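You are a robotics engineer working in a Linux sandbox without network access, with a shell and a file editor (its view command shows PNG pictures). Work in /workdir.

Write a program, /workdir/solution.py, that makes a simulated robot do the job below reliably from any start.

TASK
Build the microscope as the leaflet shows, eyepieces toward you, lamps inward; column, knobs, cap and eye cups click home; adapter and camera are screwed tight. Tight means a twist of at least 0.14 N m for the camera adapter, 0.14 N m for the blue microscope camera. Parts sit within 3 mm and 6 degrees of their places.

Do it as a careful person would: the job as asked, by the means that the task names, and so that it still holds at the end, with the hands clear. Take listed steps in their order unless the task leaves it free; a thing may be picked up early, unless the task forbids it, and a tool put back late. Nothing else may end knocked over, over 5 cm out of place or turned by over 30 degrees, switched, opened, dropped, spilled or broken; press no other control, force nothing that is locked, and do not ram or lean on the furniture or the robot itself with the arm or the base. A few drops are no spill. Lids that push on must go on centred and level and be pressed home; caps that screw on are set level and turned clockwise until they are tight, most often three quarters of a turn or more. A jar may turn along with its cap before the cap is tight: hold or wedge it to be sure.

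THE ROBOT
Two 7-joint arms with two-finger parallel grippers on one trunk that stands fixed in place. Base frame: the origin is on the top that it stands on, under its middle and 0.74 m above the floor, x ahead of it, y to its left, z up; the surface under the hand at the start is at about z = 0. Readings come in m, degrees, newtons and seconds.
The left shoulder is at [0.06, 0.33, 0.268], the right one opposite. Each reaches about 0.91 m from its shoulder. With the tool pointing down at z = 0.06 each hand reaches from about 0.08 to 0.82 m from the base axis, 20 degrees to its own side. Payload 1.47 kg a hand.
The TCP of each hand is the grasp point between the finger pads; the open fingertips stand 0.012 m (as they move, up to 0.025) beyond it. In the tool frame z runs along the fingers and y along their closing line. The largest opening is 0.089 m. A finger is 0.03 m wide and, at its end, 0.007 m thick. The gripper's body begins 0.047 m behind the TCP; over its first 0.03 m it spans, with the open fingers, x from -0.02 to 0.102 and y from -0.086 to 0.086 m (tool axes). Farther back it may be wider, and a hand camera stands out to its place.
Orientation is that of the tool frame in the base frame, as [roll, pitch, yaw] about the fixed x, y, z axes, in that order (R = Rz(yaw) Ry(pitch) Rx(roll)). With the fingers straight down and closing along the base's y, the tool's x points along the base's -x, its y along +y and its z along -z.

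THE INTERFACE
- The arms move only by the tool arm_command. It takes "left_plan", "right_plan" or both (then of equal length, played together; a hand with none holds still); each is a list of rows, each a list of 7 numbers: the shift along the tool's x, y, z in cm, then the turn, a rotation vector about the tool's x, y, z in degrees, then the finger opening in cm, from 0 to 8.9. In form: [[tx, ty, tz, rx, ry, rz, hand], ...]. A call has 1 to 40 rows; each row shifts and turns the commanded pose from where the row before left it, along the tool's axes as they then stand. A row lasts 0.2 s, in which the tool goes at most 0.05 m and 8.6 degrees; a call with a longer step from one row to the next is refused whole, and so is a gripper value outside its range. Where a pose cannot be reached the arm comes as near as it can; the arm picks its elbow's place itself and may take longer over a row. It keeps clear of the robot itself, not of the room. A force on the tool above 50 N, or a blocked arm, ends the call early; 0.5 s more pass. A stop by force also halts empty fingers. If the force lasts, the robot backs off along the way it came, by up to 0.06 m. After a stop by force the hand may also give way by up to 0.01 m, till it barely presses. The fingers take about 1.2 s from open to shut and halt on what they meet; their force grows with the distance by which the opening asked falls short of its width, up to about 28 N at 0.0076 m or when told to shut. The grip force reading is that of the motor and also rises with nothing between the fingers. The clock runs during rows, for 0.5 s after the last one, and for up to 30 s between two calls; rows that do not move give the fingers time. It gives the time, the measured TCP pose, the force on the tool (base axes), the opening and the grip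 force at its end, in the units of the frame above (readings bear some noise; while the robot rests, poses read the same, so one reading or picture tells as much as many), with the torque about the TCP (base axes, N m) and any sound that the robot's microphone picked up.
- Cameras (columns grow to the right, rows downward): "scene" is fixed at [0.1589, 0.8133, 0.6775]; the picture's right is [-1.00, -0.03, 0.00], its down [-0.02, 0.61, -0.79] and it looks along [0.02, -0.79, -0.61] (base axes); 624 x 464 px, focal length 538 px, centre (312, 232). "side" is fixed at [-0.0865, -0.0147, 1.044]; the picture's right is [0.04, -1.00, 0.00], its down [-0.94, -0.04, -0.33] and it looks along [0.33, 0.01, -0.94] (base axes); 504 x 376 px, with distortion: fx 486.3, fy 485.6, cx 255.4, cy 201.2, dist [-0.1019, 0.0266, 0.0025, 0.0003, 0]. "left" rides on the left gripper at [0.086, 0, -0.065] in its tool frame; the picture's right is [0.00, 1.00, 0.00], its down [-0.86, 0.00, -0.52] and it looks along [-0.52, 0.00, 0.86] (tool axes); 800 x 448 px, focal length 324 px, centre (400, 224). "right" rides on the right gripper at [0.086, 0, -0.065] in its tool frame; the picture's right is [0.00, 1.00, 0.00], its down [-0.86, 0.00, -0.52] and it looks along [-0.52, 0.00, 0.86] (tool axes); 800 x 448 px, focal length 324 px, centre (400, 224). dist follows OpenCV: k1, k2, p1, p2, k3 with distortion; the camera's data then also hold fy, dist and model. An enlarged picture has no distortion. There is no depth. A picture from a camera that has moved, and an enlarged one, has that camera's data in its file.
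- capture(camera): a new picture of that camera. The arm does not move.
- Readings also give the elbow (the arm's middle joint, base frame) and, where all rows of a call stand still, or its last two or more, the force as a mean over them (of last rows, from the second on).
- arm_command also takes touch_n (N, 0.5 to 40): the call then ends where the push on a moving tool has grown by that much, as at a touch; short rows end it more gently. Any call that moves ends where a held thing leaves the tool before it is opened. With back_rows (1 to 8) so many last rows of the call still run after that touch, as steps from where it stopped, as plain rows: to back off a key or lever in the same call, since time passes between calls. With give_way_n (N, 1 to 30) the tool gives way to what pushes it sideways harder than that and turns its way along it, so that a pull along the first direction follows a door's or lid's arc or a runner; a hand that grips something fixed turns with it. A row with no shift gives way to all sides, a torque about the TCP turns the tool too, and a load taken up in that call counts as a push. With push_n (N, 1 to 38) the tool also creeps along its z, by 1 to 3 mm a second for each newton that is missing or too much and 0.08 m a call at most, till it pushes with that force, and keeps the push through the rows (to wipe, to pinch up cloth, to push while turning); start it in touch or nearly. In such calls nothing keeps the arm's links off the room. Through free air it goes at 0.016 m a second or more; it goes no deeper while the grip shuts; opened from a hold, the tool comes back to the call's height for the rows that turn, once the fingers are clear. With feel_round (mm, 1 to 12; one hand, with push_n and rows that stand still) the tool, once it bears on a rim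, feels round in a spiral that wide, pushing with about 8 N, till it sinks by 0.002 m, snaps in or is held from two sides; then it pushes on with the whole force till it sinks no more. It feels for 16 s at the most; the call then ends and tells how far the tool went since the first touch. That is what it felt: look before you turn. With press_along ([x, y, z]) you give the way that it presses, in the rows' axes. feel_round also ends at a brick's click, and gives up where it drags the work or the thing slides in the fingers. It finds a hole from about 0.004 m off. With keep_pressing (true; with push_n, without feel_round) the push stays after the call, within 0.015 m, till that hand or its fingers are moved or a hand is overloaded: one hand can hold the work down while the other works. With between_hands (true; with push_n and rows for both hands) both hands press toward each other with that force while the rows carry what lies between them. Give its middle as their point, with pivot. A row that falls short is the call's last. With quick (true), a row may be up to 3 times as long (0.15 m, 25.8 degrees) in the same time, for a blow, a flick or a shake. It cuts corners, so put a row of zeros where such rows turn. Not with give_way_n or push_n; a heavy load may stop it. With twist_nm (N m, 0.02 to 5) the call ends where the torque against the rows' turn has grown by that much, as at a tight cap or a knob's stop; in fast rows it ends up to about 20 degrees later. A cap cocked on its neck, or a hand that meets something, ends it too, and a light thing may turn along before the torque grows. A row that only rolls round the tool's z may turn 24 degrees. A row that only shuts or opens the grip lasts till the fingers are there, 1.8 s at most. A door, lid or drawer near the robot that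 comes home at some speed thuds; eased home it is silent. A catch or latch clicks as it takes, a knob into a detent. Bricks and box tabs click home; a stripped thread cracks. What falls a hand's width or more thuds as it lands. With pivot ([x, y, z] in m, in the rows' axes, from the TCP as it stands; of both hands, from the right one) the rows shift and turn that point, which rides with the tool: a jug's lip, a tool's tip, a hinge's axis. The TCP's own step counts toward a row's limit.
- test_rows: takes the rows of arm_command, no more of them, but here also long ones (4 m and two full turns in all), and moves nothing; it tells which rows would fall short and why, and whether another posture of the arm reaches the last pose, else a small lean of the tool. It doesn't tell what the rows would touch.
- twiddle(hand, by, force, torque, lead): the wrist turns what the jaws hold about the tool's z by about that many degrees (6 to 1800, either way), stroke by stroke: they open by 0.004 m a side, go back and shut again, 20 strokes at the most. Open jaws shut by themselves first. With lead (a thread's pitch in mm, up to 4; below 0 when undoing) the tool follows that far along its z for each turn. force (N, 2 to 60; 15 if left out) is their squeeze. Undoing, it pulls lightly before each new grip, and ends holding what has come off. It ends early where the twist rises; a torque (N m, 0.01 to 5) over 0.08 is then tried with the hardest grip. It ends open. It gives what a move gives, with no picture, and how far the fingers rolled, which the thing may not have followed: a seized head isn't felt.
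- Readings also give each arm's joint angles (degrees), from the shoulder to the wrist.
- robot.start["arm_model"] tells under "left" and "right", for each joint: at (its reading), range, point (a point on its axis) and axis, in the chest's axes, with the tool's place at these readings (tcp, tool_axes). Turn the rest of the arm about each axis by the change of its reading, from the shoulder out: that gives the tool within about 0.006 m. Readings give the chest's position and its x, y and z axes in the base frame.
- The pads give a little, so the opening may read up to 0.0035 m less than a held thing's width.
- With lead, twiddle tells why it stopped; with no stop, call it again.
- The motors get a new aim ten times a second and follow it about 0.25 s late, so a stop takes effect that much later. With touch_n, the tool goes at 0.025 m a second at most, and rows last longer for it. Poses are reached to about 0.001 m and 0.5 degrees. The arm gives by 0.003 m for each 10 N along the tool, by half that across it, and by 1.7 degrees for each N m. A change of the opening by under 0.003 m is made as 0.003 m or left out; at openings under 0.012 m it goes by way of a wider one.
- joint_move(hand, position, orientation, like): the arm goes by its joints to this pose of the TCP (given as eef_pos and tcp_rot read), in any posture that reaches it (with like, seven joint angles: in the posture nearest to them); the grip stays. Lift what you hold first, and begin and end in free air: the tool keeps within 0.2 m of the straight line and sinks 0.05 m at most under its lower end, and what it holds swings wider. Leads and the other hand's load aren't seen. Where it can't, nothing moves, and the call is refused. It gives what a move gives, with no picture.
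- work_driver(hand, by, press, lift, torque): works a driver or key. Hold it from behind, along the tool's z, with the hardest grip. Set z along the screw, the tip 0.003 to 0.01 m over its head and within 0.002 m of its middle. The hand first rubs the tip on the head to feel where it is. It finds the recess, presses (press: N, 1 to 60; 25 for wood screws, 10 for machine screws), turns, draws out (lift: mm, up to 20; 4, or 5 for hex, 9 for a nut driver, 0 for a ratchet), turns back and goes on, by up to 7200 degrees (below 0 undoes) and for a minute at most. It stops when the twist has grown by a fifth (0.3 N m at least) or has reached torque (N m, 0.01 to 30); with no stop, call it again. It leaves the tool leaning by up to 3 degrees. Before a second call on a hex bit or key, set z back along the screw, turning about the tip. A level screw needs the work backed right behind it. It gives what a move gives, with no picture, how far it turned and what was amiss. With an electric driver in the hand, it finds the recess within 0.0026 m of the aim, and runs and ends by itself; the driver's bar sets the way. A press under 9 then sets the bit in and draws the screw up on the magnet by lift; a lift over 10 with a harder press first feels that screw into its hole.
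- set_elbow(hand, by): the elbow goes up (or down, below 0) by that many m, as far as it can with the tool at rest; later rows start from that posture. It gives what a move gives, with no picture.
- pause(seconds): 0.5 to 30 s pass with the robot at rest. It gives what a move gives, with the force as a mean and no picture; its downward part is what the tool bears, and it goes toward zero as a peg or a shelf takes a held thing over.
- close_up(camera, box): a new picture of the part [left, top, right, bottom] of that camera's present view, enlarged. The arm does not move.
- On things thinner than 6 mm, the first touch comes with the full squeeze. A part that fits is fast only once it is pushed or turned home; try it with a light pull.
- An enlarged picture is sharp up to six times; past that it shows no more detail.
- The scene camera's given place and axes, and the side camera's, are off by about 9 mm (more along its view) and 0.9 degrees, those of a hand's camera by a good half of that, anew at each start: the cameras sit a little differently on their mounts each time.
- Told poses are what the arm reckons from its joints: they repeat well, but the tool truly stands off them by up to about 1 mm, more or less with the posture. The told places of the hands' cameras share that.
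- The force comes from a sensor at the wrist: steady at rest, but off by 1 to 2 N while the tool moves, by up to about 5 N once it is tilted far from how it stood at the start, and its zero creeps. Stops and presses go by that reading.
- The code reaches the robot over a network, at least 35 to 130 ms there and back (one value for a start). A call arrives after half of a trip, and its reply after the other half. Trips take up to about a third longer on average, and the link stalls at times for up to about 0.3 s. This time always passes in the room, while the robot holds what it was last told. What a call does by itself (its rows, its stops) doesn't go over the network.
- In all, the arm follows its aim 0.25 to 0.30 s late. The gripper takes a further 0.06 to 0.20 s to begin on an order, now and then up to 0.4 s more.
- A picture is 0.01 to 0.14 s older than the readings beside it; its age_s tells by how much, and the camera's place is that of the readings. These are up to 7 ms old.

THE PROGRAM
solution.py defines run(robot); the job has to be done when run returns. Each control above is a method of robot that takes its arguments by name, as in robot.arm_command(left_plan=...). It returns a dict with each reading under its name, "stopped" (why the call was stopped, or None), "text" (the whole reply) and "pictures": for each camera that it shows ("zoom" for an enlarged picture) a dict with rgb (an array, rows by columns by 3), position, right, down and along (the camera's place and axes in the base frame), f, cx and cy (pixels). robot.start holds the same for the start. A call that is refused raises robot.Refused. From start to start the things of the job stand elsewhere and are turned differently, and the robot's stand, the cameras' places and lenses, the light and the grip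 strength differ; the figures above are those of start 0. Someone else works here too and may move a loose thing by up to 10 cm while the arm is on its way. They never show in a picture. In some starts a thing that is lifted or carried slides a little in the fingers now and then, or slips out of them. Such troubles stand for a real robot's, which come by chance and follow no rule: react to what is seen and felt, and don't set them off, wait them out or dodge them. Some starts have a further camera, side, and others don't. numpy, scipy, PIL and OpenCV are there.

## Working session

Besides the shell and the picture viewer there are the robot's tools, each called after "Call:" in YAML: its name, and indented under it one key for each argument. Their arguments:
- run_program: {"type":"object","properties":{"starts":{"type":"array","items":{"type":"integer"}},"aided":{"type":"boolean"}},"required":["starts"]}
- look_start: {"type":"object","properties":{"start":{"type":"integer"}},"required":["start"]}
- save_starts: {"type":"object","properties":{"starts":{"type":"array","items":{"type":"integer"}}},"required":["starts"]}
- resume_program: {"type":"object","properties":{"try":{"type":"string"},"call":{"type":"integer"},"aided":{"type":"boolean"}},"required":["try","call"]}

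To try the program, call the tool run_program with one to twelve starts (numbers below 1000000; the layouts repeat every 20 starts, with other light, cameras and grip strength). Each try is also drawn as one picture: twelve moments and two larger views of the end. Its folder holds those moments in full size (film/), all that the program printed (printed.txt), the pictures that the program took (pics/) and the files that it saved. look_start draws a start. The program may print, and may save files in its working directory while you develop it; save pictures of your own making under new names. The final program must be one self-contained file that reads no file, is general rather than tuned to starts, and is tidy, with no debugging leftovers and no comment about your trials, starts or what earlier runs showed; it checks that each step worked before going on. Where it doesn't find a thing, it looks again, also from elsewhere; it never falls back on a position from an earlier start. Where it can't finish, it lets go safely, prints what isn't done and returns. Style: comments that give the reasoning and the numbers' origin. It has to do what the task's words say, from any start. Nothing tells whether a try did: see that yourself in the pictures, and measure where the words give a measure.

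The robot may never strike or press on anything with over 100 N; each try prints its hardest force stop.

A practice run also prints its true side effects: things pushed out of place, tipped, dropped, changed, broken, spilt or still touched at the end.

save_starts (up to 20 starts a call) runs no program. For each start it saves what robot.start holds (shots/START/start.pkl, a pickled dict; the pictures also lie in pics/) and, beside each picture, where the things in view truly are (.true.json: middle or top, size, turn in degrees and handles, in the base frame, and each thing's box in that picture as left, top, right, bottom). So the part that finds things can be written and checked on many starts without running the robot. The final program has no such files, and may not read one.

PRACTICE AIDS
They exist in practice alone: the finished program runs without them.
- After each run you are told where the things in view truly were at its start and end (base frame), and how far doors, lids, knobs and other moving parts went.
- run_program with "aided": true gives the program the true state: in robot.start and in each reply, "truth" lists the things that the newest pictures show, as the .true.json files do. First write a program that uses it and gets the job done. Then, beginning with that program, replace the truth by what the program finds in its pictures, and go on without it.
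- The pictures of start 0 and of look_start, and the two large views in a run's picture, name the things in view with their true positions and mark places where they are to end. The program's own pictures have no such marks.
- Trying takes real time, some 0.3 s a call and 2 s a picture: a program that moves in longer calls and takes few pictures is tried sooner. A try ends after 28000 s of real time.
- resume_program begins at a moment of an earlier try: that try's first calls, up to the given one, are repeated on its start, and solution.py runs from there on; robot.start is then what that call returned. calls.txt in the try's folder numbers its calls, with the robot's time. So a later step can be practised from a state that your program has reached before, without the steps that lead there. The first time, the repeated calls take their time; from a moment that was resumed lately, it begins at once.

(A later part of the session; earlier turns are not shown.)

```bash
cd /workdir; ls; ls src src_041 src_047; wc -l src/*; diff -rq src src_047; ls runs | tail -20
```

```text
__pycache__
dev
pics
runs
shots
solution.py
src
src_030
src_031
src_035
src_037
src_038pre
src_040
src_041
src_042
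src_043
src_047
start0
tmp_list.py
src:
p1_frames.py
p2_shapes.py
p3_kit.py
p4_arm.py
p5_vision.py
p6_search.py
p7_bench.py
p8_job.py

src_041:
p1_frames.py
p2_shapes.py
p3_kit.py
p4_arm.py
p5_vision.py
p6_search.py
p7_bench.py
p8_job.py

src_047:
p1_frames.py
p2_shapes.py
p3_kit.py
p4_arm.py
p5_vision.py
p6_search.py
p7_bench.py
p8_job.py
    92 src/p1_frames.py
   235 src/p2_shapes.py
   181 src/p3_kit.py
   298 src/p4_arm.py
   150 src/p5_vision.py
   154 src/p6_search.py
   315 src/p7_bench.py
   898 src/p8_job.py
  2323 total
040_start27
041_start13
041_start15
041_start2
041_start27
042_start0
042_start3
042_start4
042_start5
043_start0
043_start3
043_start4
043_start5
044_start0
045_start0
046_start0
047_start121
047_start19
047_start208
047_start334
```

```bash
cd /workdir; cat src/p4_arm.py
```

```text
# ----------------------------------------------------------------------------------------
# The arms.
# ----------------------------------------------------------------------------------------

MAST = shift(-10, 0, 100) @ turn(y=-12)   # it rises from a post between the arms


class Kinematics:
    """One arm's chain, from the robot's own arm model. It serves to choose postures: left to
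    itself the arm lets its elbow drift outward, and nothing keeps that off the walls."""

    def __init__(self, model, chest):
        self.zero = np.array(model["at"], float)
        self.range = np.array(model["range"], float)
        self.points = apply(chest, 1000 * np.array(model["point"]))
        axes = np.array(model["axis"], float) @ chest[:3, :3].T
        self.axes = axes / norm(axes)[:, None]
        tool = shift(*(1000 * np.array(model["tcp"])))
        tool[:3, :3] = Rotation.from_matrix(np.array(model["tool_axes"]).T).as_matrix()
        self.tool = chest @ tool
        self.shoulder = self.points[0]
        self.side = np.sign(self.shoulder[1])
        self.neighbour = np.full((1, 3), np.inf)   # the other arm's bones, as it is parked

    def forward(self, joints):
        """The tool's pose, and a point and the direction of each joint's axis."""
        pose, points, axes = np.eye(4), [], []
        for point, axis, angle in zip(self.points, self.axes, joints - self.zero):
            points.append(apply(pose, point))
            axes.append(pose[:3, :3] @ axis)
            step = turn(*(axis * angle))
            step[:3, 3] = point - step[:3, :3] @ point
            pose = pose @ step
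        return pose @ self.tool, np.array(points), np.array(axes)

    def solve(self, goal, seed):
        """Joint angles for this pose, with the upper arm's roll kept as in seed; or None."""
        joints, free = np.array(seed, float), [0, 1, 3, 4, 5, 6]
        for _ in range(40):
            pose, points, axes = self.forward(joints)
            # A radian counts like 200 mm, about the hand's length.
            error = np.r_[goal[:3, 3] - pose[:3, 3], 200 * np.radians(untwist(goal @ inv(pose))[3:])]
            if norm(error) < 0.2:
                joints = np.where(self.range[:, 0] < -170, wrap(joints), joints)
                inside = (joints > self.range[:, 0] + 1) & (joints < self.range[:, 1] - 1)
                return joints if inside.all() else None
            rates = np.vstack([np.cross(axes, pose[:3, 3] - points).T, 200 * axes.T])[:, free]
            step = np.degrees(np.linalg.solve(rates.T @ rates + 25 * np.eye(6), rates.T @ error))
            joints[free] += step * min(1, 25 / np.abs(step).max())
        return None

    def bones(self, joints):
        """Points along the middle of the arm, from its foot to the hand's palm and toward its camera."""
        pose, points, _ = self.forward(joints)
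        corners = [self.shoulder * (1, 1, 0), *points[[1, 3, 5, 6]], *apply(pose, [(0, 0, -60), (45, 0, -75)])]
        return np.vstack([np.linspace(a, b, 8) for a, b in zip(corners, corners[1:])])

    def stroke(self, joints):
        """How far the last joint can still turn the tool clockwise."""
        return self.range[6, 1] - joints[6] * np.sign(self.axes[6] @ self.tool[:3, 2])

    def overreach(self, joints):
        """How far the arm goes beyond the room that it has: toward the mast between the arms, or
        toward the wall close by on the right. The forearm sticks out 100 mm along the elbow's axis,
        and 30 mm round the wrist."""
        (_, points, axes), bones = self.forward(joints), self.bones(joints)
        to_mast = 125 - norm(apply(inv(MAST), bones)[:, :2]).min()
        to_wall = self.shoulder[1] - 100 - min(points[3, 1] - 100 * abs(axes[3, 1]), bones[:, 1].min() - 30)
        return max(to_mast, to_wall if self.side < 0 else to_mast)

    def stances(self, first, last):
        """Yields the postures on the way of a swing, 4 degrees apart, and how far along each is. The TCP goes
        where evenly turned joints take it, but the robot may hold the tool's tilt between those at the ends."""
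        ups = np.array([self.forward(end)[0][2, :3] for end in (first, last)])   # in the tool's axes
        for share in np.linspace(0, 1, int(np.abs(last - first).max() / 4) + 3):
            joints = first + share * (last - first)
            yield share, joints
            pose = self.forward(joints)[0]
            tipped = np.degrees(np.cross((1 - share, share) @ ups, pose[2, :3]))
            levelled = self.solve(pose @ turn(*tipped), joints) if norm(tipped) > 2 else None
            if levelled is not None:
                yield share, levelled

    def strain(self, joints):
        """How ill a posture suits: joints near their ends, links (some 130 mm thick) near the
        other arm or the room, or an upper arm that leans far back, from where swings are refused."""
        room = np.minimum(joints - self.range[:, 0], self.range[:, 1] - joints)
        too_near = [220 - norm(self.bones(joints)[:, None] - self.neighbour).min(),
                    200 - norm(self.forward(joints)[1][3, :2]), 3 * (self.overreach(joints) + 5)]
        return (4 * np.sum(np.clip(1 - room / 25, 0, None) ** 2) + np.sum((np.clip(too_near, 0, None) / 15) ** 2)
                + (joints[2] / 60) ** 2 + (min(0, joints[1] + 55) / 8) ** 2)

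    def posture(self, goals):
        """The best posture that reaches all of these poses one after the other:
        (its strain, the joint angles at each), or None."""
        reach = goals[0][:2, 3] - self.shoulder[:2]
        bearing = np.degrees(np.arctan2(reach[1], reach[0])) * self.axes[0, 2]
        best = None
        for roll in (0, -20, 20, -40, 40):
            joints = np.array([bearing - roll, -10, roll, 130, 0, 55, 0.0])
            pose, _, axes = self.forward(joints)
            joints[6] = wrap(heading(goals[0]) - heading(pose)) * np.sign(axes[6, 2])
            found = []
            for goal in goals:
                joints = self.solve(goal, joints)
                if joints is None or joints[5] < 5 or self.overreach(joints) > 0:   # the wrist stays bent the usual way
                    break
                found.append(joints)
            else:
                if np.abs(np.diff(found + found[-1:], axis=0)).max() < 90:
                    strain = max(self.strain(joints) for joints in found)
                    if best is None or strain < best[0]:
                        best = strain, found
        return best


class Link:
    """The robot, its latest readings, and all that it has heard."""

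    def __init__(self, robot):
        self.robot, self.readings, self.sounds = robot, dict(robot.start), []

    def call(self, control, **arguments):
        try:
            reply = getattr(self.robot, control)(**arguments)
        except self.robot.Refused as refusal:
            raise Failure(f"{control} was refused: {refusal}") from None
        self.readings.update(reply)
        self.sounds += re.findall("snap|pop|thud", str(reply.get("heard")))
        return reply


class Hand:
    def __init__(self, link, name):
        self.link, self.name = link, name
        chest = shift(*(1000 * np.array(link.readings["chest position"])))
        chest[:3, :3] = np.array(link.readings["chest axes"]).T
        self.chain = Kinematics(link.readings["arm_model"][name], chest)
        picture = link.readings["pictures"][name]
        self.focal, self.half = picture["f"], np.array([picture["cx"], picture["cy"]])
        self.opening = WIDE_OPEN     # what the fingers were last told
        self.mount = MOUNT           # its camera in the tool frame, till that is measured
        self.zoom = 1.0              # the true focal length over the told one, likewise
        self.offsets = [np.zeros(3)]   # by how much its readings stood off its camera's
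        self.part, self.grasp = None, None   # what it holds, and how it took that
        self.hold = None             # that part's pose in the tool frame
        self.slipped = False         # whether that part may be gone
        self.steadying = False       # whether it has hold of the column
        self.idle = None             # the force that it read before it took hold there
        self.way_out = []            # the poses that lead back out of a narrow place
        self.white = None            # the table's colour in its camera

    def reading(self, key):
        return np.array(self.link.readings[f"{self.name}_{key}"], float)

    @property
    def pose(self):
        pose = shift(*(1000 * self.reading("eef_pos") - np.median(self.offsets[-9:], axis=0)))
        pose[:3, :3] = Rotation.from_euler("xyz", self.reading("tcp_rot"), degrees=True).as_matrix()
        return pose

    @property
    def width(self):
        return 1000 * float(self.reading("gripper_width"))

    @property
    def joints(self):
        return self.reading("joint angles")

    @property
    def force(self):
        return self.reading("contact_force")

    def rows(self, steps):
        return [[*map(float, np.r_[step[:3] / 10, step[3:]]), self.opening / 10] for step in np.array(steps, float)]

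    def outcome(self, reply):
        """Why a move was stopped, if it was."""
        stopped = reply["stopped"]
        if self.part and stopped and "left the tool" in stopped:
            self.slipped = True
            raise Failure("it slipped in the fingers")
        return stopped

    def send(self, steps, **options):
        """Plays steps (six numbers each, in the tool's axes). Gives why they were stopped, if they were."""
        rows = self.rows(steps)
        for first in range(0, len(rows), 40):
            plan = {f"{self.name}_plan": rows[first:first + 40]}
            stopped = self.outcome(self.link.call("arm_command", **plan, **options))
            if stopped:
                return stopped
        return None

    def along(self, way, lengths):
        """Steps of these lengths along a way given in the base frame."""
        return np.outer(lengths, np.r_[self.pose[:3, :3].T @ way, 0, 0, 0])

    def nudge(self, way, lengths, **options):
        return self.send(self.along(way, [*lengths, 0, 0]), **options)

    def rest(self, rows=3, **options):
        return self.send(np.zeros((rows, 6)), **options)

    def pushing(self, way, force):
        """The options that keep up a push along a way given in the base frame."""
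        return {"push_n": float(force), "press_along": (self.pose[:3, :3].T @ way).tolist()}

    def move(self, *goals, stride=30.0, **options):
        """Goes along straight lines through these poses. The steps count from the measured
        pose, so the arm's steady lag behind its aim drops out."""
        steps, pose = [], self.pose
        for goal in goals:
            way = untwist(inv(pose) @ goal)
            count = int(max(norm(way[:3]) / stride, norm(way[3:5]) / 6, norm(way[3:]) / 8)) + 1
            along = [pose @ twist(way * i / count) for i in range(count + 1)]
            steps += [untwist(inv(a) @ b) for a, b in zip(along, along[1:])]
            pose = goal
        return self.send(steps + [np.zeros(6)] * 2, **options)

    def reach(self, *goals, **options):
        """A move through free air that has to arrive."""
        for path in (goals, goals[-1:]):   # one that begins under load falls short by what the arm gave
            stopped = self.move(*path, **options)
            miss = untwist(inv(goals[-1]) @ self.pose)
            if not stopped and norm(miss[:3]) < 8 and norm(miss[3:]) < 4:
                return
            if stopped and "left the tool" not in stopped:   # that is told, too, of empty fingers that come off rubber
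                break
        raise Failure(f"the {self.name} hand fell {norm(miss[:3]):.0f} mm short")

    def creep(self, goal, way, calls=5):
        """Comes along a way to a pose close by. The joints stick a little, so a move ends up to
        1 mm off; each of these calls takes up most of what the last one has missed."""
        for left in range(calls, 0, -1):
            miss = goal[:3, 3] - self.pose[:3, 3]
            ahead = miss @ way * way
            if self.nudge(ahead / left + 0.7 * (miss - ahead), [0.5, 0.5], touch_n=4):
                return

    def bear(self, load, idle, give):
        """Leans on something that it has hold of with this force, where that gives by so many mm a newton."""
        for _ in range(8):
            missing = load - (idle - self.force)
            if norm(missing) < 0.3 / give + 0.3:   # the joints stick, and then slip by about 0.5 mm
                return
            self.nudge(missing / norm(missing), [min(1.5, 0.8 * give * norm(missing))])

    def reach_warily(self, goal):
        """What the hand holds may have stuck, or have swung round between the pads."""
        self.reach(goal, **({"stride": 4, "touch_n": 15} if self.part else {}))

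    def withdraw(self):
        """Goes back out into free air."""
        if self.steadying:
            self.bear(np.zeros(3), self.idle, 0.22)
            self.grip(self.width + 20)
            self.steadying = False
        while self.way_out:
            self.reach_warily(self.way_out[0])
            del self.way_out[0]

    def swing(self, goal, joints):
        """Goes to a pose by the joints. Gives False if the robot refuses that."""
        angles = Rotation.from_matrix(goal[:3, :3]).as_euler("xyz", degrees=True)
        try:
            reply = self.link.call("joint_move", hand=self.name, position=(goal[:3, 3] / 1000).tolist(),
                                   orientation=angles.tolist(), like=joints.tolist())
        except Failure:
            return False
        if self.outcome(reply):
            raise Failure(f"the {self.name} arm was stopped on its way ({reply['stopped']})")
        return True

    def grip(self, opening):
        self.opening = float(np.clip(opening, 0, WIDE_OPEN))
        return self.rest(1)

    def look(self, points=None):
        """A picture; where points are given, one enlarged to the part that holds them."""
        if points is None:
            picture = self.link.call("capture", camera=self.name)["pictures"][self.name]
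        else:
            seen = apply(inv(self.pose @ self.mount), points)
            pixels = np.clip(seen[:, :2] / np.maximum(seen[:, 2:], 1) * self.focal, -self.half, self.half)
            low, high = pixels.min(0), pixels.max(0)
            half = self.half * np.clip(((high - low) / self.half).max() / 2 + 0.05, 1 / 6, 1)   # sharp up to 6 times
            middle = self.half + np.clip((low + high) / 2, half - self.half, self.half - half)
            box = [int(round(side)) for side in (*(middle - half), *(middle + half))]
            picture = self.link.call("close_up", camera=self.name, box=box)["pictures"]["zoom"]
        shot = Shot(picture, self)
        if points is None:
            self.white = shot.brightest()
        shot.white = self.white
        self.offsets.append(1000 * self.reading("eef_pos") - shot.tool[:3, 3])
        return shot
```

```bash
cd /workdir; cat src/p7_bench.py
```

```text
# ----------------------------------------------------------------------------------------
# The bench: what stands where, as far as it has been seen, and moves that keep clear of it.
# ----------------------------------------------------------------------------------------

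TABLE = (Model(Box(1400, 2000, (-50, 0))), np.eye(4))
POST = (Model(Box((-120, 80), 110, (0, 120)), Round(25, (0, 700), at=MAST)), np.eye(4))
ARM_FOOT = Model(Round(75, (0, 330)))
NEAR_FOOT = Model(Round(95, (0, 330)))   # no hand works in there, where the arm has to fold up oddly
UNSEEN = (Model(Box((150, 440), 1400, (0, 190))), np.eye(4))   # no part stands higher than the column
LEAFLET = Model(Box((0, 100), 1400, (0, 300), at=turn(y=30)))  # it leans back, 200 mm behind the stage

# High and to the side, where an idle hand leaves the whole bench to the other one.
PARKED = {"left": shift(300, 620, 350) @ facing_down(50), "right": shift(430, -360, 400) @ facing_down(0)}
# Shots straight down from over these spots cover what both hands can reach, each place twice.
SWEEP = np.array([(340, 400), (270, 310), (340, 220), (270, 120), (330, 0), (270, -90), (340, -180), (270, -270)])


def spots_round(pose):
    return np.clip(pose[:2, 3] + np.array([(40, -70), (-40, 0), (40, 70)]), (230, -300), (400, 450))


LEVEL = (3, 3, 0.01, 0.01, 0.01, 2)   # the spread of a thing that can only have slid on the table
# Shares of a thing's edges that are met in a close-up. Chance meets about a quarter where the thing's
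# place is known; among the many places and poses of a search it may meet over half.
LIKELY, CERTAIN = 0.4, 0.62
GLIMPSE = 25   # fewer edge points than these tell nothing


class Thing:
    def __init__(self, kind):
        self.kind = kind
        self.pose = None      # None while it's lost or in a hand
        self.missed = []      # the poses in which it was lost, or looked for in vain
        self.laid = None      # where it was laid out
        self.source = None    # where it is to be put back, if it can't be fitted
        self.seat = None      # the seat that it has been left in, well or badly
        self.parent = None    # what it has been built on
        self.turned = turn()  # how it is to be turned in its seat
        self.chances = 0      # how often it may yet miss that, before it's put back

    @property
    def up(self):
        """The way by which a hand comes to it and leaves it."""
        return self.pose[:3, 2] if self.seat else UP

    @property
    def fallen(self):
        return not self.seat and (lean(self.pose) > 10 or abs(self.pose[2, 3] - self.kind.stand) > 10)

    @property
    def pinches(self):
        return self.kind.pinches(tuple(self.pose[2, :3].round(2)))

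    def lose(self, last):
        self.pose, self.seat = None, None
        self.missed.append(last)

    def in_holder(self, pose):
        return bool(self.kind.holder) and norm((pose - self.laid)[:2, 3]) < 8

    def unlikely(self, pose):
        """Whether a close look has missed it in this pose, or it couldn't stay up like that."""
        model, pose = self.kind.model, self.kind.righted(pose)
        if self.missed and not self.kind.stands and lean(pose) < 25 and not self.in_holder(pose):
            return True
        return any(model.distance(apply(inv(other) @ pose, model.skin(5))).max() < 4
                   and abs(lean(other) - lean(pose)) < 45 for other in self.missed)


class Bench:
    def __init__(self, robot):
        self.link = Link(robot)
        self.hands = [Hand(self.link, name) for name in PARKED]
        self.things = [Thing(kind) for kind in KIT]
        self.base = self.things[0]
        self.fixtures = [UNSEEN, POST] + [(ARM_FOOT, shift(*hand.chain.shoulder[:2])) for hand in self.hands]
        for hand in self.hands:
            other = self.other(hand)
            hand.chain.neighbour = other.chain.bones(other.chain.posture([PARKED[other.name]])[1][0])

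    def other(self, hand):
        return self.hands[hand is self.hands[0]]

    def bodies(self, but=None):
        return self.fixtures + [(thing.kind.model, thing.pose) for thing in self.things
                                if thing.pose is not None and thing is not but]

    def place(self, thing, pose):
        """Notes where a thing is now. What is built on it has gone along."""
        for child in self.things:
            if child.parent is thing:
                self.place(child, pose @ inv(thing.pose) @ child.pose)
        thing.pose = pose

    # --- Moving about ---

    def bulk(self, hand):
        """Points all over the hand and what it holds, in the tool frame."""
        load = [apply(hand.hold, hand.part.kind.model.skin(10))] if hand.part else []
        return np.vstack([fingers(hand.width).skin(12), palm(hand.width).skin(20), *load])

    def obstacles(self, hand):
        other = self.other(hand)
        return self.bodies() + [TABLE, (palm(other.width), other.pose), (fingers(other.width), other.pose)]

    def room_at(self, hand, pose, beside=()):
        return clearance(apply(pose, self.bulk(hand)), [*self.obstacles(hand), *beside], 40)

    def routes(self, hand, goal, joints, margin):
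        """Yields free ways to a pose, the shortest first: (how far to rise, swings, how far to sink)."""
        chain, other, bulk, start = hand.chain, self.other(hand), self.bulk(hand), hand.pose
        bodies, bones = self.obstacles(hand), other.chain.bones(other.joints)
        at_ends = min(norm(chain.bones(end)[:, None] - bones).min() for end in (hand.joints, joints))
        apart = min(140 + margin, at_ends - 10)
        beyond = max(20 - 0.8 * margin, chain.overreach(hand.joints) + 1)   # the wall lies some 25 mm beyond

        def free(first, last):
            ends = [chain.forward(angles)[0][:3, 3] for angles in (first, last)]
            for share, angles in chain.stances(first, last):
                pose = chain.forward(angles)[0]
                # The robot refuses a swing that strays 200 mm from the straight line or sinks 50 mm.
                if (norm(pose[:3, 3] - ends[0] - share * (ends[1] - ends[0])) > 160
                        or pose[2, 3] < min(ends[0][2], ends[1][2]) - 35
                        or norm(chain.bones(angles)[:, None] - bones).min() < apart or chain.overreach(angles) > beyond
                        or clearance(apply(pose, bulk), bodies, margin) < margin):
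                    return False
            return True

        def stops_over(pose, seed):
            stops = {rise: chain.solve(shift(z=rise) @ pose, seed) for rise in range(0, 360, 40)}
            return {rise: angles for rise, angles in stops.items() if angles is not None and free(angles, angles)}

        def effort(route):
            rise, bow, sink = route
            return rise + sink + 40 * (rise > 0) + 40 * (sink > 0) + (80 + sum(bow) if bow else 0)

        firsts, lasts = stops_over(start, hand.joints), stops_over(goal, joints)
        bows = (None, (0, 0), (0, 80), (100, 40), (0, 160))   # a stop halfway, so far ahead and up
        for rise, bow, sink in sorted(itertools.product(firsts, bows, lasts), key=effort):
            swings = [(shift(z=sink) @ goal, lasts[sink])]
            if bow:
                halfway = (firsts[rise] + lasts[sink]) / 2
                pose = chain.forward(halfway)[0]
                pose[:3, 3] = (start[:3, 3] + goal[:3, 3]) / 2 + (bow[0], 0, 0)
                pose[2, 3] = max(start[2, 3] + rise, goal[2, 3] + sink) + bow[1]
                swings.insert(0, (pose, chain.solve(pose, halfway)))
            stops = [firsts[rise]] + [angles for _, angles in swings]
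            if stops[1] is not None and all(map(free, stops, stops[1:])):
                yield rise, swings, sink

    def travel(self, hand, goal, *onward):
        """Takes the hand to a pose, in a posture from which it can go on through the onward ones;
        by way of where it parks, if there's no other way."""
        def goes(*poses):
            posture = hand.chain.posture(poses)
            if posture is None:
                raise Failure(f"the {hand.name} hand can't reach there")
            # The robot may refuse a route that looks free here. Then a longer one is tried, or a narrower.
            for margin, passed in ((22, 0), (22, 2), (22, 5), (8, 0), (8, 3)):
                routes = self.routes(hand, poses[0], posture[1][0], margin)
                for rise, swings, sink in itertools.islice(routes, passed, passed + 1):
                    if rise:
                        hand.reach(shift(z=rise) @ hand.pose)
                    if all(hand.swing(*swing) for swing in swings):
                        if sink:
                            hand.reach_warily(poses[0])
                        return True
            return False

        hand.withdraw()
        if not (goes(goal, *onward) or goes(PARKED[hand.name]) and goes(goal, *onward)):
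            raise Failure(f"no free way for the {hand.name} hand")

    def park(self, hand):
        if norm(hand.pose[:3, 3] - PARKED[hand.name][:3, 3]) > 10:
            self.travel(hand, PARKED[hand.name])

    # --- Finding things ---

    def sweep(self, spots, area=None):
        """Shots straight down over these spots, from as low as the hand can pass there.
        They are wide, or else enlarged to the points of an area."""
        shots = []
        for x, y in spots:
            holding = [hand for hand in self.hands if hand.part]
            hand = holding[0] if holding else self.hands[int(y < 60)]
            hand.withdraw()
            self.park(self.other(hand))
            if not holding and hand.opening < WIDE_OPEN:   # shut fingers hide the middle of the picture
                hand.grip(WIDE_OPEN)
            for height, yaw in itertools.product((380, 440, 500), (90, 45, 0, -45)):
                pose = shift(x, y, height) @ facing_down(yaw * hand.chain.side - 90) @ inv(MOUNT)
                posture = hand.chain.posture([pose])
                if posture and posture[0] < 5 and self.room_at(hand, pose) > 30:
                    self.travel(hand, pose)
                    shots.append(hand.look(area))
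                    break
        return shots

    def calibrate(self, hand, wide_shots):
        """Measures where the hand's camera sits, by these shots and more from three sides of the stage."""
        self.park(self.other(hand))
        of_base, of_fingers = [shot for shot in wide_shots if shot.hand is hand], []
        for turned, opening in ((-110, 20), (0, 50), (110, WIDE_OPEN)):
            hand.grip(opening)
            self.travel(hand, shift(*apply(self.base.pose, (30, 0, 225))) @ facing_down(turned - 50 * hand.chain.side))
            of_base.append(hand.look(apply(self.base.pose, BASE.model.skin(20) * 0.7)))
            of_fingers.append(hand.look(apply(hand.pose, finger_edges(opening).outline(np.zeros(3), 5)[0] * 1.2)))
        hand.mount, hand.zoom, met = fine_mount(of_fingers, of_base, self.base.pose)
        if met < 0.5:
            raise Failure(f"the {hand.name} hand's camera couldn't be checked against its fingers")

    def survey(self):
        """Finds the base, checks both cameras on it, and then finds the whole kit."""
        for offset in (0, 40):
            shots = self.sweep(SWEEP + offset)
            for hand in self.hands:
                hand.mount = rough_mount([shot for shot in shots if shot.hand is hand])
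            found = Overview(shots).find(BASE, [])
            if found:
                break
        else:
            raise Failure("the microscope's base isn't to be seen")
        self.base.pose = found[0]
        self.fixtures.append((LEAFLET, shift(self.base.pose[0, 3] + 200)))
        for hand in self.hands[::-1]:
            self.calibrate(hand, shots)
        self.fixtures = [body for body in self.fixtures if body is not UNSEEN]
        self.measure(self.base, shots, self.base.pose, LEVEL)
        self.spot(self.things, shots)
        self.search(self.things, [SWEEP + 40, SWEEP - 40])
        for thing in self.things:
            thing.laid = thing.pose
            if thing.kind.holder:
                self.fixtures.append((thing.kind.holder, thing.pose))

    def spot(self, things, shots, levels=()):
        """Looks in these shots for those of the things that are lost: standing, or fallen on these levels."""
        lost = [thing for thing in things if thing.pose is None]
        view = Overview(shots) if shots else None
        for kind, alike in itertools.groupby(lost if view else (), lambda thing: thing.kind):
            alike = list(alike)
            others = [body for body in self.bodies() if body[0] is not kind.holder]
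            for thing, pose in zip(alike, view.find(kind, others, len(alike), levels, alike[0].unlikely)):
                thing.pose = kind.righted(pose)

    def search(self, things, rounds, levels=()):
        """Looks from one set of spots after the other, till none of these things is lost."""
        for spots in rounds:
            if any(thing.pose is None for thing in things):
                self.spot(things, self.sweep(spots), levels)
        lost = [thing.kind.name for thing in things if thing.pose is None]
        if lost:
            raise DeadEnd(f"not to be seen: {', '.join(lost)}")

    def look_round(self, thing, pose):
        """Looks closely at where a thing may have got to from this pose. Gives whether it's there."""
        near_base = norm(pose[:2, 3] - apply(self.base.pose, BASE.model.middle)[:2]) < 200
        shots = self.sweep(spots_round(pose), points_round((*pose[:2, 3], 0), 130))
        self.spot([thing], shots, [TRAY, BASE.stand] if near_base else [TRAY])
        return thing.pose is not None

    def find_again(self, thing):
        """Searches for a thing that isn't where it was: nearby first, and then everywhere."""
        if not self.look_round(thing, thing.missed[-1]):
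            self.search([thing], [SWEEP, SWEEP + 40], [TRAY, BASE.stand])
            seen, thing.pose = thing.pose, None
            if not self.look_round(thing, seen):   # a wide picture hardly tells which way up it lies
                thing.pose = seen

    def in_view(self, thing, pose, view):
        """The points on a thing's edges, 1.5 mm apart, that show in a view if it's in this pose."""
        return apply(pose, view.outline(thing.kind.model, inv(view.camera) @ pose, self.bodies(thing))[0])

    def best_fit(self, thing, start, shots, frame, spread):
        """A thing's pose near this one, and the share of its edges that are met there."""
        expected = sum(len(self.in_view(thing, start, shot)) for shot in shots)

        def fitted(pose):
            return refine(thing.kind.model, pose, shots, pose @ inv(start) @ frame, spread, self.bodies(thing),
                          expected=max(expected, GLIMPSE))

        # One fit draws it in from some 3 mm or 3 degrees off. Clips and head turn freely in their seats.
        guesses = [shift(*offset) @ start for offset in ((5, 0), (-5, 0), (0, 5), (0, -5))]
        if thing.kind in (CLIP, HEAD):
            guesses += [start @ turn(z=angle * sense) for angle in range(5, 40, 5) for sense in (1, -1)]
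        best, met = fitted(start)
        for guess in [*guesses, None]:   # the best of them is taken further in the end
            if met < 0.85:
                pose, pose_met = fitted(best if guess is None else guess)
                if pose_met > met + 0.05:
                    best, met = pose, pose_met
        return best, met

    def measure(self, thing, shots, frame, spread, least=LIKELY):
        """Measures a thing anew, near where it was. Gives False if it should show there and doesn't."""
        if sum(len(self.in_view(thing, thing.pose, shot)) for shot in shots) < GLIMPSE:
            return True
        pose, met = self.best_fit(thing, thing.pose, shots, frame, spread)
        if met > least:
            self.place(thing, pose)
        return met > least

    def viewpoint(self, hand, thing, pose, spot, beside):
        """This pose, or one beside it if the fingers or their load hide the thing's edges round this spot."""
        options = []
        for offset in ((0, 0, 0), (0, 50, 0), (0, -50, 0), (-50, 0, 0), (0, 80, 0), (0, -80, 0)):
            tool = shift(*(pose[:3, :3] @ offset)[:2]) @ pose
            posture = hand.chain.posture([tool, pose])
            if not any(offset) or posture and posture[0] < 8 and self.room_at(hand, tool, beside) > 15:
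                options.append((np.sum(norm(self.in_view(thing, thing.pose, View(hand, tool)) - spot) < 60), tool))
        most = max(count for count, _ in options)
        return next(tool for count, tool in options if count >= 0.75 * most)
```

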